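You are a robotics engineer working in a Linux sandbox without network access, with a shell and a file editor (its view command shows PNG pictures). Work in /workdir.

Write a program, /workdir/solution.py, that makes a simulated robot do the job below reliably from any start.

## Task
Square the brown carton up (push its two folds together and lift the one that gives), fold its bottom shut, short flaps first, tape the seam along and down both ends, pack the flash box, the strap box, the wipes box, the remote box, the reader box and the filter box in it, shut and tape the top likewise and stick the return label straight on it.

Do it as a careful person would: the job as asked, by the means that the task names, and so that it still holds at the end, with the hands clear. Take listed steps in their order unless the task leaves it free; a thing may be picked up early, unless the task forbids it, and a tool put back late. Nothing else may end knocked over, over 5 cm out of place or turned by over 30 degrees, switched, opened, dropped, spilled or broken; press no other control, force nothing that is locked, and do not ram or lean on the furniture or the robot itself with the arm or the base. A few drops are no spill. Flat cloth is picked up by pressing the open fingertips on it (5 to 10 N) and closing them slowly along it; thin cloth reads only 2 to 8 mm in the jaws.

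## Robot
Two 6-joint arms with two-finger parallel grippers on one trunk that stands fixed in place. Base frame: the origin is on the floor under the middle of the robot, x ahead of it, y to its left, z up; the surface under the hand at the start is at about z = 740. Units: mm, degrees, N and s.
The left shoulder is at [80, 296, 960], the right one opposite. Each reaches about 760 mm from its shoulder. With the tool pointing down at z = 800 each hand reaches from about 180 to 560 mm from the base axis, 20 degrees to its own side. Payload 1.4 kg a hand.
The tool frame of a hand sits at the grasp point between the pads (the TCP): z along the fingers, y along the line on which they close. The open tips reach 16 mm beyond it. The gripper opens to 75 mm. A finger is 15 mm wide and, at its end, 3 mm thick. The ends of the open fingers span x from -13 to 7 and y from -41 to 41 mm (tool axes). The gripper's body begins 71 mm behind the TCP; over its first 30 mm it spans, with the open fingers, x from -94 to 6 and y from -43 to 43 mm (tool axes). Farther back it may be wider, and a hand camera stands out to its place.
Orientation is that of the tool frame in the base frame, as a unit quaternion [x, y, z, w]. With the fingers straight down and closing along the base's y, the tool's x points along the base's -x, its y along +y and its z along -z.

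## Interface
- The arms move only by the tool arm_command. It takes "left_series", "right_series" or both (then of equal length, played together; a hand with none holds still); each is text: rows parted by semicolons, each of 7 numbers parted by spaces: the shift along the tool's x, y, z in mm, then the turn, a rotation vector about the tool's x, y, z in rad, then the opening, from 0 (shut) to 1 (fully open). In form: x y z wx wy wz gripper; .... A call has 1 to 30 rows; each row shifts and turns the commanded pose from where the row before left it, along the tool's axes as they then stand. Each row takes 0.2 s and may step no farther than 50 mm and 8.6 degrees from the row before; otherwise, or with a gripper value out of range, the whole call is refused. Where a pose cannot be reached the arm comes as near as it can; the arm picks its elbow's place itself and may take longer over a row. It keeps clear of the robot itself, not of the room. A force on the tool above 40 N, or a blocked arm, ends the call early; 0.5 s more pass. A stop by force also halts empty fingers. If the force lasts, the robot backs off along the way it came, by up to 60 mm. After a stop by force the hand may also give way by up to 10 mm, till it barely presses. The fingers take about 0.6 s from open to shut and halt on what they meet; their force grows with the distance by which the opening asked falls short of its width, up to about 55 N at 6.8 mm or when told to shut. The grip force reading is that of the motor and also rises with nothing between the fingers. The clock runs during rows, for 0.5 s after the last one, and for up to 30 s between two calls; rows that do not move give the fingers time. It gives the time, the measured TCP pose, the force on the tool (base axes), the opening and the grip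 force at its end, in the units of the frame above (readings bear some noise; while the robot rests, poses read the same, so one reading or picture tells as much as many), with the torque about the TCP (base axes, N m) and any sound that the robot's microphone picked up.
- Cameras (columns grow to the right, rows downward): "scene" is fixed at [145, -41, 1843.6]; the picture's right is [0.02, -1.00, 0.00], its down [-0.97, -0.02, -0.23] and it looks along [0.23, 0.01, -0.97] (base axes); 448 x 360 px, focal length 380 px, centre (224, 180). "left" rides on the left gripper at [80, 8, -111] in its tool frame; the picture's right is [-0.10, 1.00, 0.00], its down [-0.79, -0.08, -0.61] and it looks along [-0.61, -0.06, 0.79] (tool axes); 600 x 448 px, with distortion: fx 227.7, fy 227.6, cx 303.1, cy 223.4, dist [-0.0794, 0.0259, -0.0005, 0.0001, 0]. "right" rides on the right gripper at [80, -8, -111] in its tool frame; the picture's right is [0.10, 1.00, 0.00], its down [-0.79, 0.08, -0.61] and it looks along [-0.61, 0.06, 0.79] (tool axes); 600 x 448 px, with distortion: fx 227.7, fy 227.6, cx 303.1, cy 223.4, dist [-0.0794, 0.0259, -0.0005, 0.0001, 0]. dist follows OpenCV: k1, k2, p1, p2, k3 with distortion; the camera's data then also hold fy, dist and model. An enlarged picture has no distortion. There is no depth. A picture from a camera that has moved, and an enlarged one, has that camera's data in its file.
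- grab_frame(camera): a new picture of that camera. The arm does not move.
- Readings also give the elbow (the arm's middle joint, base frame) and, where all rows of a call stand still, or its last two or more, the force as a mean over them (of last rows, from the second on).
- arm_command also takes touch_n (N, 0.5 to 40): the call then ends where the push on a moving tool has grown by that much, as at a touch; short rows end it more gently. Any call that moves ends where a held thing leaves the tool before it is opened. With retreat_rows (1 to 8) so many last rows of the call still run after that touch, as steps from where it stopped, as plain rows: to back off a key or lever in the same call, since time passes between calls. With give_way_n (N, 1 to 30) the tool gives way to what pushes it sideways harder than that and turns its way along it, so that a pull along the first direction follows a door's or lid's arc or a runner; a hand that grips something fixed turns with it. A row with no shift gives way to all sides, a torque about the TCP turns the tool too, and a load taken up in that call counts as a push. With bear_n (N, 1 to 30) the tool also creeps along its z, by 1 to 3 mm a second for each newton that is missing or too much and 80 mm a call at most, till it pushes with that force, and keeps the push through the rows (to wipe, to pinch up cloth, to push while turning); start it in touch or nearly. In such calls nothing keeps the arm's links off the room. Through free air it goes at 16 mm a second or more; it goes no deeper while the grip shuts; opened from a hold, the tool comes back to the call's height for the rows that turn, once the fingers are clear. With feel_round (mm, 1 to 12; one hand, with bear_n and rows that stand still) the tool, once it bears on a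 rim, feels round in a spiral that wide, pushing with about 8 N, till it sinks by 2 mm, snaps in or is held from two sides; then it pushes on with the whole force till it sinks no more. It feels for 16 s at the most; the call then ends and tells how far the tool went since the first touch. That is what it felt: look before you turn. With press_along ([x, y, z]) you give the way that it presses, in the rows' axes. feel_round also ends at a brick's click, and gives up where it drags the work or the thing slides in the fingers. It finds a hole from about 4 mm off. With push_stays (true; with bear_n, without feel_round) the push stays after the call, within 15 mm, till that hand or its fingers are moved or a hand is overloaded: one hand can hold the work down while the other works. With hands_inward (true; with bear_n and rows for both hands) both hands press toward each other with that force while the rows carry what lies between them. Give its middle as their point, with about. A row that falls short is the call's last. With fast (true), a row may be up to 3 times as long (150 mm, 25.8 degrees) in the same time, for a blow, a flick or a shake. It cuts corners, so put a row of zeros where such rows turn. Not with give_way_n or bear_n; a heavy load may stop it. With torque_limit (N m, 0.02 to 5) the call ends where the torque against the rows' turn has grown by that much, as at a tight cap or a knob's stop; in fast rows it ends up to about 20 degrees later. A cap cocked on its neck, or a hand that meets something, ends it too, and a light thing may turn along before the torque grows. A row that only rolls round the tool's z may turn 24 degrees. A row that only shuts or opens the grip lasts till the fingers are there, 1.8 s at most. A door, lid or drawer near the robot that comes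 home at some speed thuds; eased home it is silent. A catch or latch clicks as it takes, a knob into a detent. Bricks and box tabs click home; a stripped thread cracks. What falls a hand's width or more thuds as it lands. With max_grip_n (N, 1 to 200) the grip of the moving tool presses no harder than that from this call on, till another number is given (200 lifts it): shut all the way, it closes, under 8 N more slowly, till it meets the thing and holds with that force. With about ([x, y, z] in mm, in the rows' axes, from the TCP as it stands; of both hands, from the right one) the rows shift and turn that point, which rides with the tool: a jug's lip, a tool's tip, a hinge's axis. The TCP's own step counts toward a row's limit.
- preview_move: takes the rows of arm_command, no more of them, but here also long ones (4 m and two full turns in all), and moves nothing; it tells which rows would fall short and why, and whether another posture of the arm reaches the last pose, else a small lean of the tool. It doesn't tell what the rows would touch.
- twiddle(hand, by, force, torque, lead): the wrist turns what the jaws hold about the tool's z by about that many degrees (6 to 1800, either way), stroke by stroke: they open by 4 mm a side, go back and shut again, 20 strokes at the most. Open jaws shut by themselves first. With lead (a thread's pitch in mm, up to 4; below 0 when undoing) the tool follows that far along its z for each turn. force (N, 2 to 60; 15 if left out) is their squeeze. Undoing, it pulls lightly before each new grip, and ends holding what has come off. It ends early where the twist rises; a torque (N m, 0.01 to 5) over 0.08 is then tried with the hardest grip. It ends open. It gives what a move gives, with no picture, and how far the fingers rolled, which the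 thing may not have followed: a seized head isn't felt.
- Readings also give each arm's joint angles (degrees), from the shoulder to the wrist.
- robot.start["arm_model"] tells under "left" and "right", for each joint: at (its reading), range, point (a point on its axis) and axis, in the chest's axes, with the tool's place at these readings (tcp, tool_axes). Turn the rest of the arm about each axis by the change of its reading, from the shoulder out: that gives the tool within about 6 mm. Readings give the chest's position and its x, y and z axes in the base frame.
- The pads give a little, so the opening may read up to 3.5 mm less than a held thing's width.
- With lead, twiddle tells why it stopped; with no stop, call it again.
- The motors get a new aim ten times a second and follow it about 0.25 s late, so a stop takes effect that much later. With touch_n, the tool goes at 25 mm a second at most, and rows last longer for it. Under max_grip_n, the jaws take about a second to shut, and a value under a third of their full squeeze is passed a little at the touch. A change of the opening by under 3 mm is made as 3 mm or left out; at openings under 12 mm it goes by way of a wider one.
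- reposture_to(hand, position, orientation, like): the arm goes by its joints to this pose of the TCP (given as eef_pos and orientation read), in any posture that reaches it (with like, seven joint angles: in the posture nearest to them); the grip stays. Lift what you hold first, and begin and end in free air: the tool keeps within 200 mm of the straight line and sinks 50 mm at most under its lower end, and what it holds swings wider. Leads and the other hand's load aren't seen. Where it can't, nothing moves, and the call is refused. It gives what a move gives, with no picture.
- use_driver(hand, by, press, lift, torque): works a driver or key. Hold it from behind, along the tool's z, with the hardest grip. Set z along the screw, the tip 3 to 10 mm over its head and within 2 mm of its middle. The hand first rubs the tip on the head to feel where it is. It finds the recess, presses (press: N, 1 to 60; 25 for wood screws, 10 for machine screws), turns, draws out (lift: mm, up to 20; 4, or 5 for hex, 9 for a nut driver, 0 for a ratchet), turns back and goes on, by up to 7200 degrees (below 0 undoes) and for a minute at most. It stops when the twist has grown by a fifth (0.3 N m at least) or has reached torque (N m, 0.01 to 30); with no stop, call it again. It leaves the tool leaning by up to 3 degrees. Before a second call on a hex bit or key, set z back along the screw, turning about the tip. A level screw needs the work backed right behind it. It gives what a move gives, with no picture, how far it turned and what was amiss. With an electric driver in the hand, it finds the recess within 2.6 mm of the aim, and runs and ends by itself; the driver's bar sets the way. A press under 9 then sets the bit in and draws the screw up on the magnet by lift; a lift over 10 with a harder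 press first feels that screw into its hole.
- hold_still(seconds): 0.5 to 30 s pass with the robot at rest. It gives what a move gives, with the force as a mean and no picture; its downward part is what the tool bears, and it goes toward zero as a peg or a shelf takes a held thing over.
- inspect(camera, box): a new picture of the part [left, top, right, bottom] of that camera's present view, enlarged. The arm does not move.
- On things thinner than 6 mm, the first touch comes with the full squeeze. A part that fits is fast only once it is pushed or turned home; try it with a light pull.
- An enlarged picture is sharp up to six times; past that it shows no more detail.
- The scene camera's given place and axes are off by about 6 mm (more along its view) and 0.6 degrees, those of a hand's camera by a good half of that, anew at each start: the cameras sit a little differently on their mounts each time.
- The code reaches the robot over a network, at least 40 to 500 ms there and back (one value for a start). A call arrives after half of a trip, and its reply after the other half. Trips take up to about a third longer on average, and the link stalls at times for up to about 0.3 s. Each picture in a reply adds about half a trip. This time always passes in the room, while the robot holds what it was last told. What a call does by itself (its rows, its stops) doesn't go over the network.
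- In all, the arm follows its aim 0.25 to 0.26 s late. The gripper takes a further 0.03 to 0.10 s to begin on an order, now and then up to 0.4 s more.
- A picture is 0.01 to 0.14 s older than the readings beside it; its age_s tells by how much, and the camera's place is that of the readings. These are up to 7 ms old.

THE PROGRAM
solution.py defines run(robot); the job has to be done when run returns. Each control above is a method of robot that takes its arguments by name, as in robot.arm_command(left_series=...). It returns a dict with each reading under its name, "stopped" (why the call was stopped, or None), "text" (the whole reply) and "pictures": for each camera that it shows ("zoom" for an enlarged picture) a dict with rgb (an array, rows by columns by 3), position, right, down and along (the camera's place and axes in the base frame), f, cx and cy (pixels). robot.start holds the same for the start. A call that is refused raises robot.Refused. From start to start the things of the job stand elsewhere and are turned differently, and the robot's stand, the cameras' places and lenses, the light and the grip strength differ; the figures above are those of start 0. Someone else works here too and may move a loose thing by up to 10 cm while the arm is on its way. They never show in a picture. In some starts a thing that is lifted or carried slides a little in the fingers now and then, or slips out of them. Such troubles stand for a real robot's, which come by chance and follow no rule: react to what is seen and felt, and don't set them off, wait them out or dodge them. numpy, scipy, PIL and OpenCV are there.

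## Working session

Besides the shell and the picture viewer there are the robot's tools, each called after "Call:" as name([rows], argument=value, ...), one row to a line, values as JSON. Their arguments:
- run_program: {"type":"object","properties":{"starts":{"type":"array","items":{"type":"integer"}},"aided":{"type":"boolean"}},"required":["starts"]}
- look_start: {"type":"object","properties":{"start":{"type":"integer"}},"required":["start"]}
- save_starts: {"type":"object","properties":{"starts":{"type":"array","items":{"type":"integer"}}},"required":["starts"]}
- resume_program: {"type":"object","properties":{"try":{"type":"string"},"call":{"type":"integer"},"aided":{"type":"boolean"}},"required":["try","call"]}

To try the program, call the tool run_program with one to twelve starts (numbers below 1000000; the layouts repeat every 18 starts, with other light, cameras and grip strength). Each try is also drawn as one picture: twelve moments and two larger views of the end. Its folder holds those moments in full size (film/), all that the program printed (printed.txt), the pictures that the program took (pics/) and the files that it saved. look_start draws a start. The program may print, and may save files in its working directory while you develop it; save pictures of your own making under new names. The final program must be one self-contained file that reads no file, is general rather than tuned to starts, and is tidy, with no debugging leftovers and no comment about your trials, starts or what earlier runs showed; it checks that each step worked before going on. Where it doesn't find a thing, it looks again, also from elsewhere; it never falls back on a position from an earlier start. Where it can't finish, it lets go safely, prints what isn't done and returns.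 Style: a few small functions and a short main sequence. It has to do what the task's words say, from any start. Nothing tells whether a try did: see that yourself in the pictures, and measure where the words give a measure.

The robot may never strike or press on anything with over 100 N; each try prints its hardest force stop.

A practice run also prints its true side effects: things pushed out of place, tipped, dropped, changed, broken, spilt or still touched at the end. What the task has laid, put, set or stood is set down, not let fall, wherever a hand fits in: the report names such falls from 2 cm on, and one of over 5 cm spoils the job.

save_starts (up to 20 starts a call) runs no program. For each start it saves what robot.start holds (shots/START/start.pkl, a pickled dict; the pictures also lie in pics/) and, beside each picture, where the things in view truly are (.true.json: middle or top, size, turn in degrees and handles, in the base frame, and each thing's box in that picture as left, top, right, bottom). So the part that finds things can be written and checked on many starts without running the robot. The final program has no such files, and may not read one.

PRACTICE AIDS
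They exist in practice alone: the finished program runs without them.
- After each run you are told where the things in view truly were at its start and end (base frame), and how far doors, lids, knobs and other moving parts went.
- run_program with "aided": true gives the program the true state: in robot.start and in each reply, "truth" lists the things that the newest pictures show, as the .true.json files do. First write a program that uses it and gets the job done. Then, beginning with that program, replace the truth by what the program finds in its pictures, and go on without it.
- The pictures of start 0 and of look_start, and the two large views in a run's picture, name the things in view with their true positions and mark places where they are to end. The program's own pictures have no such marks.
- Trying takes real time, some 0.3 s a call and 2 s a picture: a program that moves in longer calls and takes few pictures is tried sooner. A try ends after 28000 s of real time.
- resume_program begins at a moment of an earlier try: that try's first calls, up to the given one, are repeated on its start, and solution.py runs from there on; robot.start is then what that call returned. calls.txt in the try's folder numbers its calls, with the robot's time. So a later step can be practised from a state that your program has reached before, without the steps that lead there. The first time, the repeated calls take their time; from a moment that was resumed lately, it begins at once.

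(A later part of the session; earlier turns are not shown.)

```bash
cd /workdir; cat src/1_arm.py src/2_rig.py src/3_see.py
```

```text
"""Sets up a flat carton, tapes its bottom, packs six boxes, tapes its top and labels it.

Lengths are in mm, angles in degrees and forces in N. All places are in the calibrated base frame.
"""
import contextlib
import functools
import itertools
import re
from collections import namedtuple

import cv2
import numpy as np
from scipy.optimize import least_squares
from scipy.spatial.transform import Rotation


class Failed(Exception):
    """A step could not be done."""


# ---------------------------------------------------------------- geometry

X, Y, Z = np.eye(3)
ZERO = np.zeros(3)
DOWN = np.diag([-1., 1., -1.])
TABLE = 740
RANDOM = np.random.default_rng(0)


def vec(*values):
    return np.array(values, float)


def norm(v):
    return np.linalg.norm(v, axis=-1)


def sin(deg):
    return np.sin(np.radians(deg))


def cos(deg):
    return np.cos(np.radians(deg))


def atan2(y, x):
    return np.degrees(np.arctan2(y, x))


def wrap(deg, period=360):
    return (deg + period / 2) % period - period / 2


def rot(axis, deg):
    """Rotation matrices about a unit axis, for one angle or an array of them."""
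    cross = np.array([[0, -axis[2], axis[1]], [axis[2], 0, -axis[0]], [-axis[1], axis[0], 0]])
    deg = np.asarray(deg, float)[..., None, None]
    return np.eye(3) + sin(deg) * cross + (1 - cos(deg)) * (cross @ cross)


def rotvec(R):
    return Rotation.from_matrix(R).as_rotvec(degrees=True)


def turned(v):
    return Rotation.from_rotvec(v, degrees=True).as_matrix()


def lean(left=0, ahead=0, yaw=0):
    """Tool pointing down, its top leaning to the left and its tip ahead, all turned by yaw."""
    return rot(Z, yaw) @ rot(X, -left) @ rot(Y, -ahead) @ DOWN


def corners(low, high):
    return np.array(list(itertools.product(*zip(low, high))), float)


class Place(namedtuple('Place', 'x y yaw')):
    """A frame that lies level; heights in it are those of the base frame."""

    @property
    def R(self):
        return rot(Z, self.yaw)

    def at(self, *local):
        return self.world(vec(*local))

    def world(self, points):
        return points @ self.R.T + vec(self.x, self.y, 0)

    def local(self, points):
        return (points - vec(self.x, self.y, 0)) @ self.R

    def moved(self, x=0, y=0, yaw=0):
        return Place(*self.at(x, y, 0)[:2], self.yaw + yaw)

    def apart(self, other):
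        """How far a point 100 mm out is moved at most by going from this place to the other."""
        return np.hypot(self.x - other.x, self.y - other.y) + 1.75 * abs(wrap(self.yaw - other.yaw))

    def toward(self, end, share):
        return Place(*(vec(*self) + share * (vec(*end.facing(self.yaw, 360)) - self)))

    def facing(self, yaw, period=180):
        """The same place, described with the one of its equivalent turns that is nearest to yaw."""
        return self._replace(yaw=yaw + wrap(self.yaw - yaw, period))


class Block(namedtuple('Block', 'place low high')):
    """An upright box between two corners, which are given in a place's frame."""

    def distance(self, points):
        local = self.place.local(points)
        out = np.maximum(vec(*self.low) - local, local - vec(*self.high))
        return norm(np.maximum(out, 0)) + np.minimum(out.max(-1), 0)

    def corners(self):
        return self.place.world(corners(self.low, self.high))


# ---------------------------------------------------------------- arm model

LEFT, RIGHT = HANDS = 'left', 'right'
SIDE = {LEFT: 1, RIGHT: -1}
SHOULDER = {hand: vec(60, 300 * SIDE[hand], 960) for hand in HANDS}
AXES = np.array([Z, Y, Y, Y, X, Z])
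LINKS = np.array([(20, 0, 0), (0, 0, 264), (-60, 0, 245), (0, 0, 73.9), (0, 0, 0), (43.9, 0, 166.4)])
LOWER, UPPER = vec(-140, -88, 20, -88, -88, -118), vec(140, 118, 168, 88, 88, 118)
SERVO_GIVE = np.degrees(1 / vec(80, 80, 80, 10, 10, 10))  # degrees per N m, shown by the readings
GEAR_GIVE = vec(0, .035, 0, .3, .3, 0)  # degrees per N m, hidden from the readings
WEIGHTS = [(1, 13.7, (0, 0, 132)), (2, 9.8, (-30, 0, 122)), (3, 4.4, (0, 0, 37)), (4, 3.9, (0, 0, 38)),
           (5, 6.9, (0, 0, 95))]  # joint, weight and where it acts in that joint's frame
LINK_BALLS = {1: [(0, 0, 130, 45)], 2: [(0, 0, 0, 55), (-55, 0, 70, 42), (-60, 0, 150, 42)],
              3: [(0, 0, 0, 42), (-55, 0, 74, 38)], 4: [(0, 0, 0, 35)]}  # for each joint: middles and radii
HAND_BALLS = np.array([(-20, 20, -80, 28), (-20, -20, -80, 28), (-70, 20, -85, 28), (-70, -20, -85, 28),
                       (-44, 0, -120, 32), (87, 0, -125, 20), (50, 0, -125, 12), (15, 0, -125, 12)], float)
FINGER_BALLS = np.array([(-3, 1, 8, 9), (-12, 4, -14, 15), (-20, 8, -45, 22), (-62, 8, -50, 24)], float)
TIP = vec(-2, 0, 17)
ORIGIN = Place(0, 0, 0)
TRUNK = [Block(ORIGIN, (-300, -420, 0), (178, 420, 872)), Block(ORIGIN, (-150, -70, 0), (30, 70, 2000))]


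def chain(q, base=ZERO):
    """Origin and axes of each joint's frame, and last of the tool."""
    p, R, frames = base + np.zeros(np.shape(q)[:-1] + (3,)), np.eye(3), []
    for axis, link, angle in zip(AXES, LINKS, np.moveaxis(q, -1, 0)):
        R = R @ rot(axis, angle)
        frames.append((p, R))
        p = p + R @ link
    return frames + [(p, R)]


def forward(q, base):
    return chain(q, base)[-1]


def inverse(p, R, base):
    """Joint angles for a tool pose; out of reach, the elbow's angle falls below its limit."""
    wrist = p - R @ LINKS[5] - base
    swing = atan2(wrist[..., 1], wrist[..., 0])
    M = rot(Z, -swing) @ R
    pitch = wrap(atan2(M[..., 0, 2], M[..., 2, 2]) - 120) + 120
    tilt = -np.degrees(np.arcsin(np.clip(M[..., 1, 2], -1, 1)))
    M = rot(X, -tilt) @ rot(Y, -pitch) @ M
    out, up = norm(wrist[..., :2]) - 20 - 73.9 * sin(pitch), wrist[..., 2] - 73.9 * cos(pitch)
    upper, fore = norm(LINKS[1:3])
    stretch = (out ** 2 + up ** 2 - upper ** 2 - fore ** 2) / (2 * upper * fore)
    bend = np.degrees(np.arccos(np.clip(stretch, -1, 1))) - 100 * np.maximum(stretch - 1, 0)
    lift = atan2(out, up) - atan2(fore * sin(bend), upper + fore * cos(bend))
    bend = bend + atan2(60, 245)
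    return np.stack([swing, lift, bend, pitch - lift - bend, tilt, atan2(M[..., 1, 0], M[..., 0, 0])], -1)


def slack(q):
    """Degrees that are left to each joint's limits."""
    return np.minimum(q - LOWER, UPPER - q)


def torques(frames, point, force, last=5):
    """Joint torques (N m) from a force at a point of the link behind the joint last."""
    return np.stack([(R @ axis * np.cross(point - p, force)).sum(-1) * (joint <= last)
                     for joint, (axis, (p, R)) in enumerate(zip(AXES, frames))], -1) / 1000


def sag(q):
    frames = chain(q)
    return GEAR_GIVE * sum(torques(frames, frames[joint][0] + frames[joint][1] @ vec(*at), -weight * Z, joint)
                           for joint, weight, at in WEIGHTS)


def balls(q, base, opening, held=()):
    """Middles and radii of balls that cover an arm and what it holds."""
    frames, finger = chain(q, base), FINGER_BALLS + vec(0, opening / 2, 0, 0)
    groups = [*LINK_BALLS.items(), (6, [*HAND_BALLS, *finger, *(finger * vec(1, -1, 1, 1)), *held])]
    middles = [frames[joint][0][..., None, :] + vec(*group)[:, :3] @ np.swapaxes(frames[joint][1], -1, -2)
               for joint, group in groups]
    return np.concatenate(middles, -2), vec(*(ball[3] for _, group in groups for ball in group))


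class Way(namedtuple('Way', 'p R grip force at', defaults=(0, ZERO, TIP))):
    """Puts the tool's point at on p, with the axes R, the jaws grip mm apart, pushing with force."""

    @property
    def tcp(self):
        return self.p - self.R @ self.at

    def but(self, shift=ZERO, **changes):
        return self._replace(p=self.p + shift, **changes)

    def toward(self, end, count):
        """Evenly spaced ways from this one to end."""
        p, turn = self.tcp + self.R @ end.at, rotvec(self.R.T @ end.R)
        return [Way(p + u * (end.p - p), self.R @ turned(u * turn), end.grip,
                    self.force + u * (end.force - self.force), end.at) for u in np.arange(1, count + 1) / count]


class Grasp(namedtuple('Grasp', 'p R')):
    """The tool's pose in the frame of what it holds."""

    def local(self, points):
        return (points - self.p) @ self.R

    def pose(self, p, R):
        """The held thing's pose for one of the tool."""
        return p - R @ self.R.T @ self.p, R @ self.R.T

    @property
    def ahead(self):
        return atan2(self.R[0, 2], -self.R[2, 2])

    def slid(self, x, z, angle):
        return Grasp(self.p + self.R @ (x, 0, z), self.R @ rot(Y, angle))

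    def way(self, at, point, axes, grip=0, force=ZERO):
        """Puts the held thing's point at on point, with these axes."""
        return Way(point, axes @ self.R, grip, force, self.local(at))


Load = namedtuple('Load', 'weight middle balls', defaults=(0, ZERO, ()))  # in the tool's frame


# ---------------------------------------------------------------- moving

RESTS = [vec(swing, -8, 110, 72, 0, 0) for swing in (20, 60, 105)]


class Arm:
    """One arm: its calibration, its last readings and what it was last told."""

    def __init__(self, hand, reply):
        self.hand, self.base = hand, SHOULDER[hand]
        self.load, self.held, self.grasp = Load(), None, None
        self.offsets, self.mount = np.zeros((2, 6))
        self.read(reply)
        self.mounted = Lens.of(reply['pictures'][hand], self.reading)
        self.aim, self.sent = Way(ZERO, DOWN, self.width), None
        self.adopt()

    def read(self, reply):
        hand, side = self.hand, SIDE[self.hand]
        swing, lift, _, bend, pitch, tilt, roll = self.angles = reply[hand + '_joint angles']
        self.q = vec(-side * swing, lift, bend, pitch, -side * (tilt - 90), -side * roll)
        self.reading = vec(*reply[hand + '_eef_pos']), Rotation.from_quat(reply[hand + '_orientation']).as_matrix()
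        self.force, self.torque = vec(*reply[hand + '_wrist_force']), vec(*reply[hand + '_wrist_torque'])
        self.width = reply[hand + '_gripper_width']

    def commanded(self):
        """The pose that the motors pull toward, roughly, as their load shows it."""
        frames = chain(self.q)
        twist = [R @ axis @ self.torque for axis, (_, R) in zip(AXES, frames)]
        load = torques(frames, frames[-1][0], self.force) + twist
        return forward(self.q - SERVO_GIVE * load, SHOULDER[self.hand])

    def adopt(self):
        """Goes on from where the arm is, after a stop."""
        self.sent, self.aim, self.unsure = self.commanded(), Way(*self.pose(), self.aim.grip, ZERO, ZERO), True

    def carry(self, thing=None, grasp=None):
        """Notes what the hand holds, and how."""
        self.held, self.grasp, self.load = thing, grasp, Load()
        if thing:
            _, _, weight, middle, cover = thing.freight
            self.load = Load(weight, grasp.local(middle), np.c_[grasp.local(cover[:, :3]), cover[:, 3]])

    def burden(self, q, force=ZERO, at=TIP):
        frames = chain(q)
        p, R = frames[-1]
        return torques(frames, p + R @ self.load.middle, -self.load.weight * Z) - torques(frames, p + R @ at, force)

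    def joints(self):
        return self.q + self.offsets + sag(self.q) + GEAR_GIVE * self.burden(self.q)

    def pose(self):
        return forward(self.joints(), self.base)

    def point(self, at=TIP):
        p, R = self.pose()
        return p + R @ at

    def solve(self, ways):
        return inverse(np.array([way.tcp for way in ways]), np.array([way.R for way in ways]), self.base)

    def way(self, q, grip=0):
        return Way(*forward(q, self.base), grip, ZERO, ZERO)

    def give(self, q, way):
        return self.offsets + sag(q) + (SERVO_GIVE + GEAR_GIVE) * self.burden(q, way.force, way.at)

    def posture(self, way):
        """Joint angles for a way. Where it is out of reach, the tool gives up its lean sooner than its place."""
        def miss(q):
            p, R = forward(q, self.base)
            return np.r_[p + R @ way.at - way.p, rotvec(way.R.T @ R)]

        q, = self.solve([way])
        low, high = vec(LOWER + (1, 1, 6, 1, 1, 1), UPPER - 1) + self.give(np.clip(q, LOWER, UPPER), way)
        if (q < low).any() or (q > high).any():
            q = least_squares(miss, np.clip(q, low + .5, high - .5), bounds=(low, high), max_nfev=15).x
        return q

    def command(self, way):
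        """The pose to ask for so that the soft arm takes up a way and pushes as it says."""
        q = self.posture(way)
        return forward(np.clip(q - self.give(q, way), LOWER + 1, UPPER - 1), SHOULDER[self.hand])

    def balls(self):
        return balls(self.joints(), self.base, self.width, self.load.balls)


def ball_gaps(middles, radii, others, sizes):
    """How far each ball of one arm is from the other arm, less the margin that the robot keeps round their links."""
    radii, sizes = (each + 12 * (np.arange(len(each)) < 7) for each in (radii, sizes))
    return (norm(middles[..., None, :] - others[..., None, :, :]) - sizes).min(-1) - radii


def row_text(start, end, grip):
    (p0, R0), (p1, R1) = start, end
    return ' '.join('%.5f' % v for v in (*(R0.T @ (p1 - p0)), *np.radians(rotvec(R0.T @ R1)), min(grip / 75, 1)))


def row_number(stopped):
    return int(next(iter(re.findall(r'row (\d+)', stopped)), 1))


def rows_between(start, end, step, turn):
    return int(max(norm(end[0] - start[0]) / step, norm(rotvec(start[1].T @ end[1])) / turn)) + 1


class Rig:
    """The robot with its calibration, and the obstacles that it knows of."""

    def __init__(self, robot):
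        self.robot, self.heard, self.moving = robot, '', False
        self.arms = {hand: Arm(hand, robot.start) for hand in HANDS}
        self.left, self.right = self.arms.values()
        self.scene, self.scene_error = Lens.of(robot.start['pictures']['scene']), np.zeros(6)
        self.wood = {'scene': wood_tint(robot.start['pictures']['scene']['rgb'], self.scene)}
        self.blocks = {'table': [Block(ORIGIN, (0, -900, 0), (900, 900, 825)),
                                 Block(ORIGIN, (575, -900, 0), (1500, 900, 1100))]}

    def call(self, name, **arguments):
        reply = getattr(self.robot, name)(**arguments)
        for arm in self.arms.values():
            arm.read(reply)
        self.moving = name != 'hold_still'
        self.heard += reply.get('heard', '')
        return reply

    def wait(self, seconds=.5):
        self.call('hold_still', seconds=seconds)

    def move(self, step=15, turn=7, left=(), right=(), **options):
        """Leads one hand or both through their ways, in step. Gives the reason if they were stopped."""
        paths = {arm: ways for arm, ways in ((self.left, left), (self.right, right)) if ways}
        todo = [[arm.aim for arm in paths]]
        for ends in zip(*paths.values()):
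            count = max(max(rows_between((a.tcp, a.R), (b.tcp, b.R), step, turn), int(norm(b.force - a.force) / 3) + 1)
                        for a, b in zip(todo[-1], ends))
            todo += zip(*(a.toward(b, count) for a, b in zip(todo[-1], ends)))
< truncated lines 380-425 >
...hand, *ways, **options):
        return self.move(**{hand: ways}, **options)

    def clearance(self, hand, q, grip, ignore=()):
        """Least distance from an arm in the postures q to obstacles and the other arm; fingertips may come nearer."""
        middles, radii = balls(q, self.arms[hand].base, grip, self.arms[hand].load.balls)
        radii = radii - 12 * np.isin(radii, FINGER_BALLS[:2, 3])
        blocks = TRUNK + [block for name in self.blocks if name not in ignore for block in self.blocks[name]]
        gaps = [block.distance(middles) - radii for block in blocks]
        for name, other in self.arms.items():
            if name != hand and name not in ignore:
                gaps.append(ball_gaps(middles, radii, *other.balls()))
        return np.min(gaps, (0, -1))

    def route(self, hand, start, end, grip):
        """Postures that lead from start to end with room to spare, by as short a way as is found."""
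        def judged(stops):
            u = np.linspace(0, 1, 14)[:, None]
            q = (stops[:, :-1, None] * (1 - u) + stops[:, 1:, None] * u).reshape(len(stops), -1, 6)
            away = np.minimum(abs(q - start).max(-1) + rooms[0], abs(q - end).max(-1) + rooms[1])
            lack = np.maximum(np.minimum(away - 3, 25) - self.clearance(hand, q, grip), 0).max(-1)
            cost = norm(np.diff(stops, axis=1) * vec(1, 1, 1, .6, .6, .4)).sum(-1) + 12 * lack
            return stops[cost.argmin()], lack[cost.argmin()]

        rooms = self.clearance(hand, np.array([start, end]), grip)
        best, lack = judged(np.linspace(start, end, 4)[None])
        for spread in (12, 25, 12, 40, 20, 8, 50, 25, 12, 6):
            if lack < 2:
                break
            stops = np.repeat(best[None], 80, 0)
            stops[1:, 1:3] += spread * (RANDOM.normal(size=(79, 1, 6)) + RANDOM.normal(size=(79, 2, 6))) / 1.4
            stops[:, 1:3] = np.clip(stops[:, 1:3], LOWER + 5, UPPER - 5)
            best, lack = judged(stops)
        if lack > 20:
            raise Failed(f'there is no free way for the {hand} arm')
        return best

    def travel(self, hand, way):
        """Takes a hand through free air to a way, round what is known to stand there."""
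        arm = self.arms[hand]
        stops = self.route(hand, arm.posture(arm.aim), arm.posture(way), max(arm.width, way.grip))
        postures = [q for a, b in zip(stops, stops[1:]) for q in np.linspace(a, b, int(abs(b - a).max() / 6) + 2)[1:]]
        stopped = self.go(hand, *(arm.way(q, way.grip) for q in postures[:-1]), way, step=48, turn=8.4)
        if stopped:
            raise Failed(f'the {hand} arm was stopped on its way')
        if arm.unsure:
            with contextlib.suppress(self.robot.Refused):
                self.call('reposture_to', hand=hand, position=arm.sent[0].tolist(), like=list(arm.angles),
                          orientation=Rotation.from_matrix(arm.sent[1]).as_quat().tolist())
                arm.unsure = False

    def rest(self, hand, level=0):
        """Draws an empty arm back, the farther the higher the level."""
        arm = self.arms[hand]
        way = arm.way(RESTS[level] * vec(SIDE[hand], 1, 1, 1, 1, 1))
        if norm(arm.aim.tcp - way.tcp) > 1:
            self.travel(hand, way)

    def lens(self, camera, given=None):
        """A camera's lens as calibrated, for its whole picture or for the given uncorrected one."""
        arm = self.arms.get(camera)
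        if arm:
            return (given or arm.mounted).nudged(arm.mount).carried(*arm.pose())
        return (given or self.scene).nudged(self.scene_error)

    def picture(self, points, camera):
        """An enlarged picture of the room round these points, its lens with and without correction, and its scale."""
        if self.moving:
            self.wait()
        lens = self.lens(camera)
        pixels = np.clip(lens.project(points), 0, lens.size)
        half = lens.size / 2 * np.clip((np.ptp(pixels, axis=0) / lens.size).max(), 1 / 7, 1)
        middle = np.clip((pixels.min(0) + pixels.max(0)) / 2, half, lens.size - half)
        box = [int(v) for v in (*(middle - half), *(middle + half))]
        picture = self.robot.inspect(camera=camera, box=box)['pictures']['zoom']
        given = Lens.of(picture, self.arms[camera].reading if camera in HANDS else None)
        return picture['rgb'], self.lens(camera, given), given, norm(points.mean(0) - lens.position) / given.f

    def view(self, points, camera='scene'):
        """A sorted picture of the room round these points, in which the arms count as unseen."""
        view = View.of(*self.picture(points, camera), self.wood[camera])
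        for arm in self.arms.values():
            blank(view.kinds, view.lens, *balls(arm.joints(), arm.base, arm.width))
        return view


# ---------------------------------------------------------------- seeing

class Lens(namedtuple('Lens', 'position axes f centre size')):
    """A pinhole camera; the columns of axes are the picture's right, its down and the line of sight."""

    @staticmethod
    def of(picture, tool=None):
        """A picture's lens, in the base frame or in that of a tool with this pose."""
        axes = np.column_stack([picture['right'], picture['down'], picture['along']])
        lens = Lens(vec(*picture['position']), Rotation.from_matrix(axes).as_matrix(), picture['f'],
                    vec(picture['cx'], picture['cy']), vec(*picture['rgb'].shape[1::-1]))
        return lens.carried(-tool[0] @ tool[1], tool[1].T) if tool else lens

    def depth(self, points):
        return (points - self.position) @ self.axes[:, 2]

    def project(self, points):
        local = (points - self.position) @ self.axes
        return self.centre + self.f * local[..., :2] / np.maximum(local[..., 2:], 20)

    def lift(self, pixels, height):
        """The points at a height that are seen at these pixels."""
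        flat = (np.asarray(pixels) - self.centre) / self.f
        rays = flat @ self.axes[:, :2].T + self.axes[:, 2]
        return self.position + rays * (height - self.position[2]) / rays[..., 2:]

    def carried(self, p, R):
        return self._replace(position=p + R @ self.position, axes=R @ self.axes)

    def nudged(self, error):
        return self._replace(position=self.position + error[:3], axes=turned(error[3:]) @ self.axes)


def hidden(eye, points, middles, radii):
    """Tells for each point whether one of the balls lies between it and the eye."""
    rays = points - eye
    far = norm(rays)[..., None]
    along = np.clip((rays / far) @ (middles - eye).T, 0, far)
    return (norm(eye + along[..., None] * (rays / far)[..., None, :] - middles) < radii).any(-1)


UNSEEN, WOOD, CARD, TAPE, TEAL, RED, GREEN, BLUE, YELLOW, GREY, DARK, WHITE, PALE = KINDS = range(13)
TINTS = [(WOOD, 0, 0), (CARD, .12, .15), (TAPE, .28, .42), (TAPE, .36, .8), (TEAL, -.4, -.14), (PALE, -.24, -.12),
         (RED, .42, -.12), (RED, .8, -.05), (GREEN, -.6, .2), (GREEN, -.3, .05), (BLUE, -.6, -.65), (BLUE, -.28, -.4),
         (YELLOW, .1, 1.1), (YELLOW, .03, .6), (GREY, -.08, -.16)]  # log red/green, log green/blue, against the table's
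SHADES = {WOOD: 0, CARD: -.45, TEAL: -.8}  # log brightness against the table's


def tones(rgb):
    """Log brightness and tint of each pixel."""
    logs = np.log(cv2.GaussianBlur(rgb.astype(np.float32), (0, 0), .8) + 3)
    return logs.mean(-1), -np.diff(logs, axis=-1)


def table_pixels(lens):
    """Tells which pixels show the middle of the table, or what lies on it."""
    points = lens.lift(np.indices(lens.size.astype(int)).T + .5, TABLE)
    return (lens.depth(points) > 0) & (abs(points[..., :2] - (580, 50)) < (230, 520)).all(-1)


def wood_tint(rgb, lens):
    """The table's tint in a camera: the commonest one round that of pale wood."""
    tints, middle = tones(rgb)[1][table_pixels(lens)], vec(.09, .18)
    for reach in (.15, .1, .06, .06, .04, .04):
        middle = np.median([middle, *tints[norm(tints - middle) < reach][::20]], 0)
    return middle


def sort_pixels(rgb, lens, wood):
    """The kind of stuff that each pixel shows."""
    light, tint = tones(rgb)
    known = np.array(TINTS, np.float32)
    kinds = known[norm(tint[..., None, :] - (known[:, 1:] + wood)).argmin(-1), 0].astype(np.uint8)
    for region in (table_pixels(lens), True):
        levels = np.concatenate([light[region & (kinds == kind)] - shade for kind, shade in SHADES.items()])
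        if len(levels) > 10000:
            break
    light = light - np.percentile(levels if len(levels) else light, 65)
    kinds[(kinds == GREY) & (light > -.3)] = WHITE
    kinds[np.isin(kinds, (GREY, WOOD)) & (light < -.8) | np.isin(kinds, (TEAL, PALE)) & (light < -1.5)] = DARK
    return kinds


def blank(kinds, lens, middles, radii):
    """Marks as unseen what may be one of these balls."""
    cover = np.zeros_like(kinds)
    for middle, radius in zip(middles, radii):
        if lens.depth(middle) > radius:
            size = lens.f * (radius / lens.depth(middle) + .012)
            cv2.circle(cover, lens.project(middle).astype(int).tolist(), int(size), 1, -1)
    kinds[(cover > 0) & np.isin(kinds, (GREY, DARK, WHITE))] = UNSEEN


def paint(own, also=(), either=()):
    """What each kind of pixel counts for a part that covers it."""
    worth = np.full(len(KINDS), -1.)
    worth[[UNSEEN, *either]], worth[list(also)], worth[list(own)] = 0, .4, 1
    return worth


def solid(shape):
    """The parts of a shape that stand for stuff, and not for empty room round it."""
    return [(points, worth) for points, worth in shape if worth.max() > 0]


def halo(low, high, kinds):
    """A part for room that has to be empty of these kinds."""
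    return corners(low, high), paint([], either=set(KINDS) - set(kinds))


def posed(shape, p, R):
    return [(p + points @ R.T, worth) for points, worth in shape]


class View(namedtuple('View', 'lens kinds given scale')):
    """A sorted picture. A shape is a list of convex parts (points, paint), of which the later ones hide the earlier."""

    @staticmethod
    def of(rgb, lens, given, scale, wood):
        return View(lens, sort_pixels(rgb, lens, wood), given, scale)

    def drawn(self, shape):
        canvas = np.zeros_like(self.kinds)
        for number, (points, _) in enumerate(shape, 1):
            outline = cv2.convexHull((16 * self.lens.project(points) - 8).astype(np.int32))
            cv2.fillConvexPoly(canvas, outline, number, shift=4)
        return canvas

    def areas(self, shape):
        """The area, in square mm, of each kind of stuff that each part covers."""
        bins = [len(shape) + 1, len(KINDS)]
        counts = cv2.calcHist([self.drawn(shape), self.kinds], [0, 1], None, bins, [0, bins[0], 0, bins[1]])[1:]
        return counts * self.scale ** 2

    def score(self, shape):
        return (self.areas(shape) * [worth for _, worth in shape]).sum()

    def match(self, shape):
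        """How well the visible part of a shape agrees with the picture, from -1 to 1."""
        return self.score(shape) / (self.areas(solid(shape))[:, 1:].sum() + 20)

    def seen(self, shape):
        """The share of a shape that is neither hidden nor outside the picture."""
        lens, shape = self.lens, solid(shape)
        wide = self._replace(lens=lens._replace(f=lens.f / 4, centre=(lens.centre + 1.5 * lens.size) / 4))
        return min(((self.drawn(shape) > 0) & (self.kinds > 0)).sum() / (16 * (wide.drawn(shape) > 0).sum() + 1), 1)

    def marks(self, shape, pose, reach):
        """Rows of a point on a shape's outline, the pixel near it that shows this edge, and the edge's normal."""
        canvas, rows = self.drawn(posed(shape, *pose)), []
        for points, worth in shape:
            pixels = self.lens.project(pose[0] + points @ pose[1].T)
            ring = cv2.convexHull(pixels.astype(np.float32), returnPoints=False)[:, 0]
            for a, b in zip(ring, np.roll(ring, -1)):
                count, line = int(min(norm(points[b] - points[a]) / 2.5, 6) + .5), pixels[b] - pixels[a]
                for u in (np.arange(count) + .5) / max(count, 1):
                    at, normal = points[a] + u * (points[b] - points[a]), vec(line[1], -line[0]) / (norm(line) + 1e-9)
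                    pixel = self.edge(pose[0] + pose[1] @ at, normal, worth, reach, canvas)
                    rows += [] if pixel is None else [(*at, *pixel, *normal)]
        return np.array(rows)

    def edge(self, point, normal, worth, reach, canvas):
        """The pixel within reach of a point, along the normal, where a part ends against a light ground."""
        span = int(reach * self.lens.f / max(self.lens.depth(point), 60)) + 4
        pixels = self.lens.project(point) + np.arange(-span, span, .5)[:, None] * normal
        if self.lens.depth(point) < 60 or (pixels < 0).any() or (pixels >= self.lens.size).any():
            return None
        column, row = pixels.astype(int).T
        kinds = self.kinds[row, column]
        inside, outside = worth[kinds] == 1, (worth[kinds] < 0) & (kinds != DARK) & (kinds != GREY)
        gain = np.cumsum(1. * inside - outside)
        best = np.flatnonzero(gain == gain.max())
        k = int(best.mean())
        if canvas[row[2 * span + 6], column[2 * span + 6]] or np.ptp(best) > 4 or not 5 < k < len(gain) - 6:
            return None
        clean = inside[max(k - 10, 0):k - 1].mean() > .8 and outside[k + 2:k + 12].mean() > .8
        return pixels[k] + normal / 4 if clean else None

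    def blobs(self, kinds, height, least):
        """Where the patches of these kinds lie that are larger than least, if they are at this height."""
        _, _, stats, middles = cv2.connectedComponentsWithStats(np.isin(self.kinds, kinds).astype(np.uint8))
        points = self.lens.lift(middles[1:] + .5, height)
        areas = stats[1:, cv2.CC_STAT_AREA] * (norm(points - self.lens.position) / self.lens.f) ** 2
        return [points[k] for k in np.argsort(-areas) if areas[k] > least and REGION.distance(points[k]) < 0]


REGION = Block(ORIGIN, (160, -800, 0), (720, 800, 2000))


def climb(worth, start, steps, halvings=4):
    """Seeks the numbers for which worth is greatest, by steps that grow ever shorter."""
    x, moves = vec(*start), np.diag(vec(*steps))
    best = worth(x)
    for _ in range(halvings + 1):
        for _ in range(12):
            before = x
            for move in (*moves, *-moves, None):
                trial = x + (x - before if move is None else move)
                if (value := worth(trial)) > best:
                    x, best = trial, value
            if x is before:
                break
        moves = moves / 2
    return x


def fit(views, model, start, steps, halvings=4, spread=np.inf):
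    """The model's numbers that agree best with the views; spread tells how far they should stray from start."""
    def worth(x):
        shape = model(*x)
        return sum(view.score(shape) for view in views) - 30 * (((x - start) / spread) ** 2).sum()

    return climb(worth, start, steps, halvings)
```

```bash
cd /workdir; sed -n 135,190p src/2_rig.py; cat src/4_things.py src/5_calib.py
```

```text
        todo = [[arm.aim for arm in paths]]
        for ends in zip(*paths.values()):
            count = max(max(rows_between((a.tcp, a.R), (b.tcp, b.R), step, turn), int(norm(b.force - a.force) / 3) + 1)
                        for a, b in zip(todo[-1], ends))
            todo += zip(*(a.toward(b, count) for a, b in zip(todo[-1], ends)))
        todo, stopped = todo[1:], None
        while todo and not stopped:
            rows, sent = [], [arm.sent for arm in paths]
            while todo and len(rows) < 30:
                poses = [Way(*arm.command(way), at=ZERO) for arm, way in zip(paths, todo[0])]
                parts = max(rows_between(a, b, 48, 8.4) for a, b in zip(sent, poses))
                sent = [Way(*a, at=ZERO).toward(b, parts)[0][:2] for a, b in zip(sent, poses)]
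                rows.append(list(zip(todo[0] if parts > 1 else todo.pop(0), sent)))
            stopped = self.play(dict(zip(paths, zip(*rows))), options)
            if stopped:
                todo = [[way for way, _ in row] for row in rows[row_number(stopped) - 1:]] + todo
                if 'blocked' in stopped and max(norm(way.force) for way in todo[0]) > 6:
                    return self.move(step, turn, **self.eased(paths, todo), **options)
                if 'left the tool' in stopped and not any(arm.held for arm in paths):
                    stopped = None
            if not stopped and any(norm(arm.point(arm.aim.at) - arm.aim.p) > 45 for arm in paths):
                stopped = 'held back'
        for arm in self.arms.values():
            if stopped and norm(arm.commanded()[0] - arm.sent[0]) > 25:
                arm.adopt()
        return stopped

    def eased(self, arms, todo):
        """Both hands' ways with a lighter push, to go on with where a wrist has bent too far under it."""
        tracks = {arm: len(todo) * [arm.aim] for arm in self.arms.values()} | dict(zip(arms, zip(*todo)))
        for arm in tracks:
            arm.adopt()
        return {arm.hand: [way.but(force=.8 * way.force) for way in ways] for arm, ways in tracks.items()}

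    def play(self, rows, options):
        poses = {arm: [arm.sent] + [pose for _, pose in rows[arm]] for arm in rows}
        series = {arm.hand + '_series': ';'.join(row_text(before, pose, way.grip)
                                                 for before, (way, pose) in zip(poses[arm], rows[arm])) for arm in rows}
        reply = self.call('arm_command', **series, **options)
        stopped = reply['stopped'] or next((key for key in reply if 'out of reach' in key), None)
        for arm in rows:
            arm.aim, arm.sent = rows[arm][-1]
            if stopped:
                arm.adopt()
            if stopped and "row's line" in stopped:
                (start, _), (end, R) = poses[arm][row_number(stopped) - 1:][:2]
                line = end - start
                arm.sent = start + line * ((arm.sent[0] - start) @ line) / max(line @ line, 1e-6), R
        return stopped

    def go(self, hand, *ways, **options):
        return self.move(**{hand: ways}, **options)

    def clearance(self, hand, q, grip, ignore=()):
        """Least distance from an arm in the postures q to obstacles and the other arm; fingertips may come nearer."""
        middles, radii = balls(q, self.arms[hand].base, grip, self.arms[hand].load.balls)


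# ---------------------------------------------------------------- the things of the job

NEUTRAL, COLOURED = (GREY, DARK, WHITE), (RED, GREEN, BLUE, YELLOW)
BROWN = paint([CARD, TAPE], either=[*COLOURED, DARK])
CONTENTS = paint([CARD, TAPE, *COLOURED], [*NEUTRAL, PALE])
GUN_LEVEL = 769
ROLLER = vec(238.5, -33.5, GUN_LEVEL)  # in the lying gun's frame, whose x runs from the handle to the head
OPEN, HALF_SHUT, SHUT = (0, 0, 0, 0), (0, 85, 0, 85), (90, 90, 90, 90)
AJAR = (50, 85, 50, 85), (0, 85, 50, 85)

# shape and solids are in the thing's frame; clue: kinds of pixel, the point that they show and their least area;
# period: the turn after which it looks the same; match: how well a picture has to agree
Thing = namedtuple('Thing', 'name shape solids clue period match freight', defaults=[None])
# what the jaws read on a thing and how hard they grip it, its weight and where that acts, and balls that cover it
Freight = namedtuple('Freight', 'width squeeze weight middle balls')


def drum(x, y, radius, half):
    return np.array([(x + radius * cos(a), y + radius * sin(a), z) for a in range(0, 360, 18) for z in (-half, half)])


def placed(shape, x, y, yaw):
    return posed(shape, vec(x, y, 0), rot(Z, yaw))


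def box_thing(name, length, width, height, kinds):
    low, high = (-length / 2, -width / 2, 744), (length / 2, width / 2, 744 + height)
    shape = [halo(vec(*low) - (12, 12, 0), vec(*high) + (12, 12, 0), kinds[:1]),
             (corners(low, high), paint(kinds, [GREY, WHITE, PALE], [*COLOURED, DARK]))]
    level = 744 + height / 2
    cover = vec(*((x * (length / 2 - 16), 0, level, 22) for x in (-1, 0, 1)))
    return Thing(name + ' box', shape, [(low, high)], (kinds, (0, 0, high[2]), 500), 90 if length == width else 180, .6,
                 Freight(width - .5, 25, 1, level * Z, cover))


@functools.cache
def carton(height, upper=OPEN, lower=OPEN, axes=((1, 0, 0), (0, 1, 0), (0, 0, 1)), shear=90):
    """The carton with its middle at a height and with these axes: x along the seam, z to the upper flaps.

    The flaps' angles count inward and are given for the left, near, right and far one.
    """
    across = vec(cos(shear), sin(shear), 0)
    ring = [x * X + y * across for x, y in ((110, 75), (-110, 75), (-110, -75), (110, -75))]
    parts = []
    for a, b, inward, *angles in zip(ring, np.roll(ring, -1, 0), (-Y, X, Y, -X), upper, lower):
        hinges = [np.array([end + side * 50.5 * Z - thick * inward for end in (a, b) for thick in (-1, 1.5)])
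                  for side in (1, -1)]
        parts += [np.vstack(hinges)] + [np.vstack([hinge, hinge + 76 * (side * cos(angle) * Z + sin(angle) * inward)])
                                        for side, hinge, angle in zip((1, -1), hinges, angles)]
    contents = [(corners((-100, -65, -45), (100, 65, 15)), CONTENTS)] * (lower == SHUT)
    shape = posed([(points, BROWN) for points in parts] + contents, height * Z, vec(*axes).T)
    low, high = points_of(shape).min(0), points_of(shape).max(0)
    return Thing('carton', [halo(low - (20, 20, 0), high + 20, [CARD]), (points_of(shape), 0 * BROWN), *shape],
                 [(low, high)], ((CARD,), (0, 0, height), 3000), 180, .58)


def points_of(shape):
    return np.vstack([points for points, _ in solid(shape)])


def lying(shear=90):
    """The carton on a long wall, opened by this angle, with its bottom flaps toward -x."""
    return carton(742 + 75 * sin(shear), axes=((0, -1, 0), (0, 0, 1), (-1, 0, 0)), shear=shear) if shear else FLAT


GUN_SHAPE = [(drum(235, -32.5, 11.5, 27), paint([DARK], [TAPE, CARD, GREY])),
             (corners((-57, -9.5, -15), (70, 9.5, 15)), paint([RED])),
             (drum(131, 26, 54, 25), paint([TAPE, RED], [CARD])), (drum(131, 26, 30, 1) + 25 * Z, paint([RED], [DARK]))]
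GUN_BALLS = vec((-40, 0, 16), (0, 0, 16), (105, 3, 30), (105, 50, 30), (155, 3, 30), (155, 50, 30), (195, -12, 30),
                (228, -25, 28))
GUN = Thing('tape gun', posed(GUN_SHAPE, GUN_LEVEL * Z, np.eye(3)),
            [((-57, -11, 0), (73, 11, 787)), ((77, -28, 0), (185, 80, 798)), ((170, -45, 0), (250, 20, 798))],
            ((RED,), (131, 26, 795), 500), 360, .5,
            Freight(21.8, 200, 4.6, vec(60, 10, 773), np.insert(GUN_BALLS, 2, GUN_LEVEL, 1)))
TRAY = Thing('tray', [(np.vstack([drum(x, y, 15, 6) for x in (-150, 150) for y in (-85, 85)]) + 746 * Z,
                       paint([TEAL, PALE], [*COLOURED, *NEUTRAL]))],
             [((-165, -100, 0), (165, 100, 753))], ((TEAL, PALE), (0, 0, 746), 2000), 180, .55)
FLAT = Thing('carton', [(corners((-127, -185, 742), (127, 185, 750)), BROWN)], [((-127, -185, 0), (127, 185, 753))],
             ((CARD,), (0, 0, 746), 3000), 180, .8)
FEEDER = Thing('label feeder', [(corners((-24, -59, 740), (84, 59, 811)), paint([DARK, GREY], [TEAL, PALE], [WHITE])),
                                (corners((-57, -38, 815), (57, 38, 815)), paint([WHITE], [GREY], [DARK]))],
               [((-57, -60, 0), (85, 60, 816))], ((WHITE,), (0, 0, 815), 1500), 360, .75)
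LEAFLET = Thing('leaflet', [(np.array([(x, y, z) for x, z in ((0, 742), (134, 1005)) for y in (-210, 210)]),
                             paint([WHITE, CARD, TAPE], [GREY], [DARK])),
                            (corners((-40, -210, TABLE), (-2, 210, TABLE)),
                             3 * paint([], either=set(KINDS) - {WHITE}))],
                [((22 * k, -210, 0), (195, 210, 785 + 44 * k)) for k in range(6)], None, 360, .3)
TOP = Thing('table', [(corners((0, -620, TABLE), (820, 620, TABLE)),
                       paint([WOOD], [CARD, TAPE, TEAL, PALE, *COLOURED], [WHITE]))],
            [((0, -620, 0), (820, 620, TABLE)), ((520, -620, 0), (820, 620, 880))], None, 360, .4)
UPSIDE_DOWN, UPRIGHT = 866.5, 792.5  # heights of the carton's middle
PAPER = paint([WHITE], [GREY, DARK])
HELD_LABEL = Thing('label', [(vec(*((x, y, z) for x, z in ((10, 0), (111, -26)) for y in (-38, 38))), PAPER)], [], None,
                   360, .4, Freight(.3, 200, 0, ZERO, vec((45, 0, -8, 40), (90, 0, -20, 40))))
STUCK_LABEL = Thing('label', [(corners((-57, -38, 846), (57, 38, 846)), PAPER)], [],
                    ((WHITE,), (0, 0, 846), 1500), 180, .6)
ON_END = carton(TABLE + 111, SHUT, OPEN, ((0, 0, -1), (0, 1, 0), (1, 0, 0)))._replace(period=360)
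BOXES = [box_thing('flash', 88, 52, 40, (DARK, GREY)), box_thing('strap', 90, 44, 32, (RED,)),
         box_thing('wipes', 76, 48, 28, (GREEN,)), box_thing('remote', 74, 40, 26, (BLUE,)),
         box_thing('reader', 66, 42, 22, (WHITE, GREY)), box_thing('filter', 54, 54, 20, (YELLOW,))]


def box_size(box):
    (low, high), = box.solids
    return vec(*high) - low


def on_its_side(box):
    length, width, height = box_size(box)
    return box_thing(box.name.split()[0], length, height, width, box.clue[0])


def fingers(width):
    sections = (16.5, (0, 6), 2.5), (13.5, (-4.5, 7), 3.8), (-15, (-29.6, 6.3), 10.8)
    one = np.array([(x, width / 2 + y, z) for z, ends, thick in sections for x in ends for y in (0, thick)])
    return [(one * vec(1, side, 1), paint([DARK, GREY])) for side in (1, -1)]


def search(views, shape, starts):
    """The best place for a shape that is found from any of these starts."""
    def model(*x):
        return placed(shape, *x)

    def lack(x):
        return -sum(view.score(model(*x)) for view in views)

    tries = [fit(views, model, start, (12, 12, 6), 1) for start in sorted(starts, key=lack)[:4]]
    return Place(*fit(views, model, min(tries, key=lack), (4, 4, 2), 3))


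def around(points, margin):
    return corners(points.min(0) - vec(margin, margin, 0), points.max(0) + vec(margin, margin, 0))


# ---------------------------------------------------------------- calibration

Shot = namedtuple('Shot', 'camera hand q width view')  # hand: the one whose fingers are shown, if any
ERROR_SIZES = vec(5, 5, 8, .5, .5, .5, *2 * (.7, .7, .7, 2.5, 2.5, 2.5, 3, 3, 3, .3, .3, .3, 10, 5, 5))


class Calibration:
    """Finds the errors of the scene camera, the joints and the hands' cameras from outlines in pictures."""

    def __init__(self, shots, things, places):
        self.shots, self.shapes, self.places = shots, [thing.shape for thing in things], np.array(places)
        self.sizes = np.r_[ERROR_SIZES, np.full(self.places.size, 50)]
        self.errors, self.sightings = np.zeros(len(self.sizes)), []

    @staticmethod
    def split(errors):
        """The scene camera's error, and for each hand its joints' offsets, its camera's error and its base."""
        return errors[:6], {hand: (row[:6], row[6:12], SHOULDER[hand] + row[12:])
                            for hand, row in zip(HANDS, errors[6:36].reshape(2, -1))}

    def frames(self, errors):
        """For each shot its lens, and the poses of the things and last of the fingers."""
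        scene, arms = self.split(errors)
        things = [(vec(x, y, 0), rot(Z, yaw)) for x, y, yaw in self.places + errors[36:].reshape(-1, 3)]
        tools = {hand: zip(*forward(np.array([s.q for s in self.shots if s.hand == hand]) + offsets, base))
                 for hand, (offsets, _, base) in arms.items()}
        for shot in self.shots:
            tool, lens = shot.hand and next(tools[shot.hand]), shot.view.given
            yield (lens.nudged(arms[shot.hand][1]).carried(*tool) if shot.camera in HANDS else lens.nudged(scene),
                   things + [tool])

    def gather(self, reach):
        """Pairs points on the outlines with pixels; without a reach, only those of the fingers in the scene."""
        self.sightings = []
        for number, (shot, (lens, poses)) in enumerate(zip(self.shots, self.frames(self.errors))):
            view, found = shot.view._replace(lens=lens), {}
            if shot.hand and (reach or shot.camera == 'scene'):
                pose = poses[-1] if reach else self.seek_fingers(view, shot.width, *poses[-1])
                found[-1] = view.marks(fingers(shot.width), pose, .4 * (reach or 10))
            if reach and not (shot.hand and shot.camera == 'scene'):
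                found.update({k: view.marks(shape, poses[k], reach) for k, shape in enumerate(self.shapes)})
            self.sightings += [(number, body, marks) for body, marks in found.items() if len(marks) > 2]

    @staticmethod
    def seek_fingers(view, width, p, R):
        room = [halo((-25, side * (width / 2 - 12), -2), (18, side * (width / 2 + 16), 28), (DARK, GREY))
                for side in (1, -1)]
        shape, shifts = room + fingers(width), itertools.product(range(-40, 41, 4), range(-40, 41, 4), [0])
        return max((p + view.lens.axes @ shift for shift in shifts), key=lambda p: view.score(posed(shape, p, R))), R

    def misses(self, errors):
        frames, misses = list(self.frames(errors)), []
        for number, body, marks in self.sightings:
            lens, (p, R) = frames[number][0], frames[number][1][body]
            points = p + marks[:, :3] @ R.T
            misses.append(((lens.project(points) - marks[:, 3:5]) * marks[:, 5:]).sum(1) * lens.depth(points) / lens.f)
        return np.concatenate(misses)

    def costs(self, errors):
        """Misses that count for less the farther out they are and the more of them one outline has."""
        weights = np.concatenate([np.full(len(marks), 6 / len(marks)) for *_, marks in self.sightings])
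        misses = self.misses(errors)
        return np.r_[np.sign(misses) * np.sqrt(weights * np.log1p(misses ** 2 / 4.5)), errors / self.sizes]

    def solve(self):
        for reach in (0, 20, 10, 6, 6):
            self.gather(reach)
            if len(self.sightings) < 8:
                raise Failed('the cameras do not show the fingers')
            self.errors = least_squares(self.costs, self.errors, x_scale=self.sizes, max_nfev=7).x
        return np.median(abs(self.misses(self.errors)))
```

```bash
cd /workdir; cat src/6_bench.py
```

```text
# ---------------------------------------------------------------- looking and planning

ROOM = corners((-500, -1500, TABLE), (1500, 1500, TABLE))


class Bench(Rig):
    """The robot at the table, with the places where it has last seen the things."""

    def __init__(self, robot):
        super().__init__(robot)
        self.places, self.forms = {}, {}

    def note(self, thing, place):
        self.places[thing.name], self.forms[thing.name] = place, thing
        self.blocks[thing.name] = [Block(place, *solid) for solid in thing.solids]
        return place

    def forget(self, name):
        self.blocks.pop(name, None)

    def postures(self, hand, count=30000):
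        """Random postures that hold the tool, pointing downward, over the table."""
        q = RANDOM.uniform((-75, -25, 35, -72, -72, -108), (75, 75, 155, 80, 72, 108), (count, 6))
        p, R = forward(q, self.arms[hand].base)
        q = q[(p[:, 0] > 240) & (p[:, 2] > 820) & (p[:, 2] < 1080) & (R[:, 2, 2] < -.1)]
        return q[self.clearance(hand, q, 75) > 22]

    def outlook(self, hand, point, offset):
        """A posture in which a hand's camera sees a point from about this offset, clear of the fingers."""
        q, lens = self.postures(hand), self.arms[hand].mounted
        p, R = forward(q, self.arms[hand].base)
        eye = p + R @ lens.position
        sight = np.einsum('nij,ni->nj', R, point - eye) / norm(point - eye)[:, None]
        cost = norm(eye - point - offset) + 600 * np.maximum(norm(sight - (-.15, 0, .99)) - .2, 0)
        return self.arms[hand].way(q[cost.argmin()], 75)

    def hand_view(self, hand, points, side):
        distance = 130 + norm(np.ptp(points, axis=0)) / 2
        self.travel(hand, self.outlook(hand, points.mean(0), vec(*side) / norm(side) * distance))
        return self.view(points, hand)

    def looks(self, points, near, free):
        """Ever more views of some points: as the arms stand, with the free ones drawn back, and from their cameras."""
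        yield [self.view(points, camera) for camera in ('scene', *near)]
        for hand in free:
            self.rest(hand, 2)
        scene = self.view(points)
        yield [scene]
        for side in (-.2, 0, 1), (-.5, .5, 1), (-.5, -.5, 1):
            for hand in sorted(free, key=lambda hand: norm(SHOULDER[hand] - points.mean(0)))[:1]:
                yield [scene, self.hand_view(hand, points, side)]

    def sweep(self, free):
        """Views of the whole table."""
        yield [self.view(ROOM)]
        for hand in free:
            for y in 520, 330, 120:
                middle = vec(self.places['table'].x + 200, SIDE[hand] * y, TABLE)
                yield [self.hand_view(hand, around(middle[None], 220), (-.3, 0, 1))]
            self.rest(hand, 2)

    def guesses(self, thing, view, near=ORIGIN, reach=np.inf):
        """Places on the table, clear of other things, where a view shows a patch of a thing's colour."""
        kinds, point, least = thing.clue
        others = [block for other in (GUN, FEEDER, LEAFLET) if other.name != thing.name
                  for block in self.blocks.get(other.name, ())]
        spots = [spot for spot in view.blobs(kinds, point[2], least)
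                 if self.inset(spot) > 0 and norm(spot[:2] - near[:2]) < reach
                 and all(block.distance(spot) > 0 for block in others)]
        return [Place(*spot[:2], yaw).moved(-point[0], -point[1]) for spot in spots[:6]
                for yaw in range(-90, thing.period - 90, 15)]

    def inset(self, points):
        """How far points lie inside the table's edge."""
        return -self.blocks['table'][0].distance(points * (1, 1, 0) + 370 * Z)

    def spot(self, forms, views, starts, least=.5):
        """The form and place of a thing that agree best with these views, if one shows this share of it well."""
        found = [(form, search(views, form.shape, starts)) for form in forms if starts]
        found.sort(key=lambda hit: -sum(view.score(placed(hit[0].shape, *hit[1])) for view in views))
        for form, place in found[:1]:
            shape = placed(form.shape, *place)
            sights = [(view.seen(shape), view.match(shape) - form.match) for view in views]
            if any(seen > least and fits > 0 for seen, fits in sights) and all(
                    seen < .3 or fits > -.3 for seen, fits in sights):
                return form, place
        return None

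    def find(self, *forms, near=(), free=HANDS):
        """Looks for a thing, in any of these forms, round its last place and then everywhere.

        near: hands whose cameras help from where they are; free: those that may be moved for a better look.
        """
        name = forms[0].name
        last, found = self.places.get(name), None
        if last:
            points = np.vstack([points_of(placed(form.shape, *last)) for form in forms])
            found = self.spot(forms, [self.view(around(points, 30), camera) for camera in ('scene', *near)], [last], .3)
            if not found or found[1].apart(last) > 30:
                found = self.seek(forms, self.looks(around(points, 130), near, free), last, 220)
        found = found or self.seek(forms, self.sweep(free), ORIGIN, np.inf)
        if not found:
            raise Failed(f'the {name} is not to be seen')
        return self.note(found[0], found[1].facing((last or ORIGIN).yaw, found[0].period))

    def examine(self, *forms):
        """Tells which of these forms a thing has, with the help of a look from the side."""
        place = self.find(*forms)
        points = around(np.vstack([points_of(placed(form.shape, *place)) for form in forms]), 20)
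        views = [self.view(points), self.hand_view(RIGHT, points, (-.8, -.5, .6))]
        self.rest(RIGHT, 1)
        form, found = self.spot(forms, views, [place], .3) or (self.forms[forms[0].name], place)
        self.note(form, found.facing(place.yaw, form.period))
        return form

    def seek(self, forms, looks, near, reach):
        for views in looks:
            guesses = [guess for view in views for guess in self.guesses(forms[0], view, near, reach)]
            found = self.spot(forms, views, [near] * (near != ORIGIN) + guesses)
            if found:
                return found
        return None

    def stays(self, name, near):
        """Tells whether a thing is still where it was last seen, as far as pictures from here show."""
        form, place = self.forms[name], self.places[name]
        shape = placed(form.shape, *place)
        views = [self.view(around(points_of(shape), 30), camera) for camera in ('scene', *near)]
        views = [view for view in views if view.seen(shape) > .25]
        return not views or (max(view.match(shape) for view in views) > form.match - .2
                             and search(views, form.shape, [place]).apart(place) < 20)

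    def survey(self):
        """Finds the table and what lies on it in the scene camera's picture. Gives the things that it shows well."""
        view = self.view(ROOM)
        table = self.note(TOP, search([view], TOP.shape, [(x, y, 0) for x in (200, 300) for y in (0, 150)]))
        wood = view.lens.lift(np.argwhere(view.kinds.T == WOOD), TABLE)
        wood = table.local(wood[(self.inset(wood) > 0) & (wood[:, 0] < table.x + 250)])
        self.blocks['table'][0] = Block(table, (0, np.percentile(wood[:, 1], .3), 0), (820, 620, TABLE))
        starts = [table.moved(x, y, yaw) for x in (410, 450, 490) for y in range(-100, 101, 50) for yaw in (-20, 0, 20)]
        leaflet = search([view], LEAFLET.shape, starts)
        self.note(LEAFLET, leaflet if 380 < table.local(leaflet.at(0, 0, 0))[0] < 540 else table.moved(390))
        shown = []
        for thing in TRAY, FLAT, GUN, FEEDER:
            found = self.spot([thing], [view], self.guesses(thing, view))
            if found:
                shown.append(thing)
                self.note(thing, found[1].facing(0, thing.period))
        return view, shown

    def finger_postures(self, hand, backdrop, count):
        """Postures, unlike each other, in which the scene camera shows both fingertips against a light ground."""
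        light = cv2.blur(np.isin(backdrop.kinds, (WOOD, CARD, WHITE)).astype(np.float32), (15, 15)) > .9
        q, lens = self.postures(hand, 60000), backdrop.lens
        p, R = forward(q, self.arms[hand].base)
        tips = p[:, None] + vec((0, 40, 12), (0, -40, 12)) @ R.transpose(0, 2, 1)
        column, row = np.clip(lens.project(tips), 0, lens.size - 1).astype(int).T
        sight = abs(np.einsum('nij,ni->nj', R, p - lens.position)) / norm(p - lens.position)[:, None]
        ahead = p + (R @ (-.3, 0, .95)) * (p[:, 2:] - TABLE) / np.maximum(-R[:, 2:] @ (-.3, 0, .95), .1)
        good = (light[row, column].all(0) & (np.minimum(row, column).min(0) > 10) & (sight[:, 1] < .6)
                & (sight[:, 2] < .8) & (REGION.distance(ahead) < -60)
                & (p[:, 2] < 1000) & (SIDE[hand] * p[:, 1] > -130))
        middles, radii = balls(q[good], self.arms[hand].base, 75)
        q = np.array([k for k, ends, m in zip(q[good], tips[good], middles)
                      if not hidden(lens.position, ends, m[:15], radii[:15] + 15).any()])
        if len(q) < count:
            raise Failed('the scene camera does not show the work place')
        chosen, weights = [q[0]], vec(2, 2, 1.5, 1, 1, .7)
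        while len(chosen) < count:
            chosen.append(q[np.min([norm((q - k) * weights) for k in chosen], 0).argmax()])
        return chosen

    def finger_shots(self, hand, backdrop):
        arm, shots, chosen = self.arms[hand], [], self.finger_postures(hand, backdrop, 11)
        while chosen:
            q = chosen.pop(int(np.argmin([norm(k - arm.q) for k in chosen])))
            self.travel(hand, arm.way(q, 75))
            for camera, points in ('scene', arm.point() + corners((-60,) * 3, (60,) * 3)), (hand, ROOM):
                picture = self.picture(points, camera)
                shots.append(Shot(camera, hand, arm.joints() - arm.offsets, arm.width, picture))
        self.rest(hand, 2)
        self.wood[hand] = np.median([wood_tint(*shot.view[:2]) for shot in shots if shot.camera == hand], 0)
        return [shot._replace(view=View.of(*shot.view, self.wood[shot.camera])) for shot in shots]

    def calibrate(self):
        """Shows the fingers to the scene camera and the table to the hands' cameras, and solves for their errors."""
        for hand in HANDS:
            self.rest(hand, 2)
        backdrop, things = self.survey()
        self.blocks['unknown'] = [Block(self.places['table'], (0, -620, 0), (820, 620, 815))]
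        shots = [Shot('scene', None, None, 0, self.view(around(points_of(placed(t.shape, *self.places[t.name])), 40)))
                 for t in things]
        for _ in range(2):
            shots += [shot for hand in HANDS for shot in self.finger_shots(hand, backdrop)]
            calibration = Calibration(shots, things, [self.places[thing.name] for thing in things])
            if calibration.solve() < 1.6:
                break
        self.scene_error, errors = calibration.split(calibration.errors)
        for hand, arm in self.arms.items():
            arm.offsets, arm.mount, arm.base = errors[hand]
            arm.aim = Way(*arm.pose(), arm.aim.grip, ZERO, ZERO)
        del self.blocks['unknown']
```

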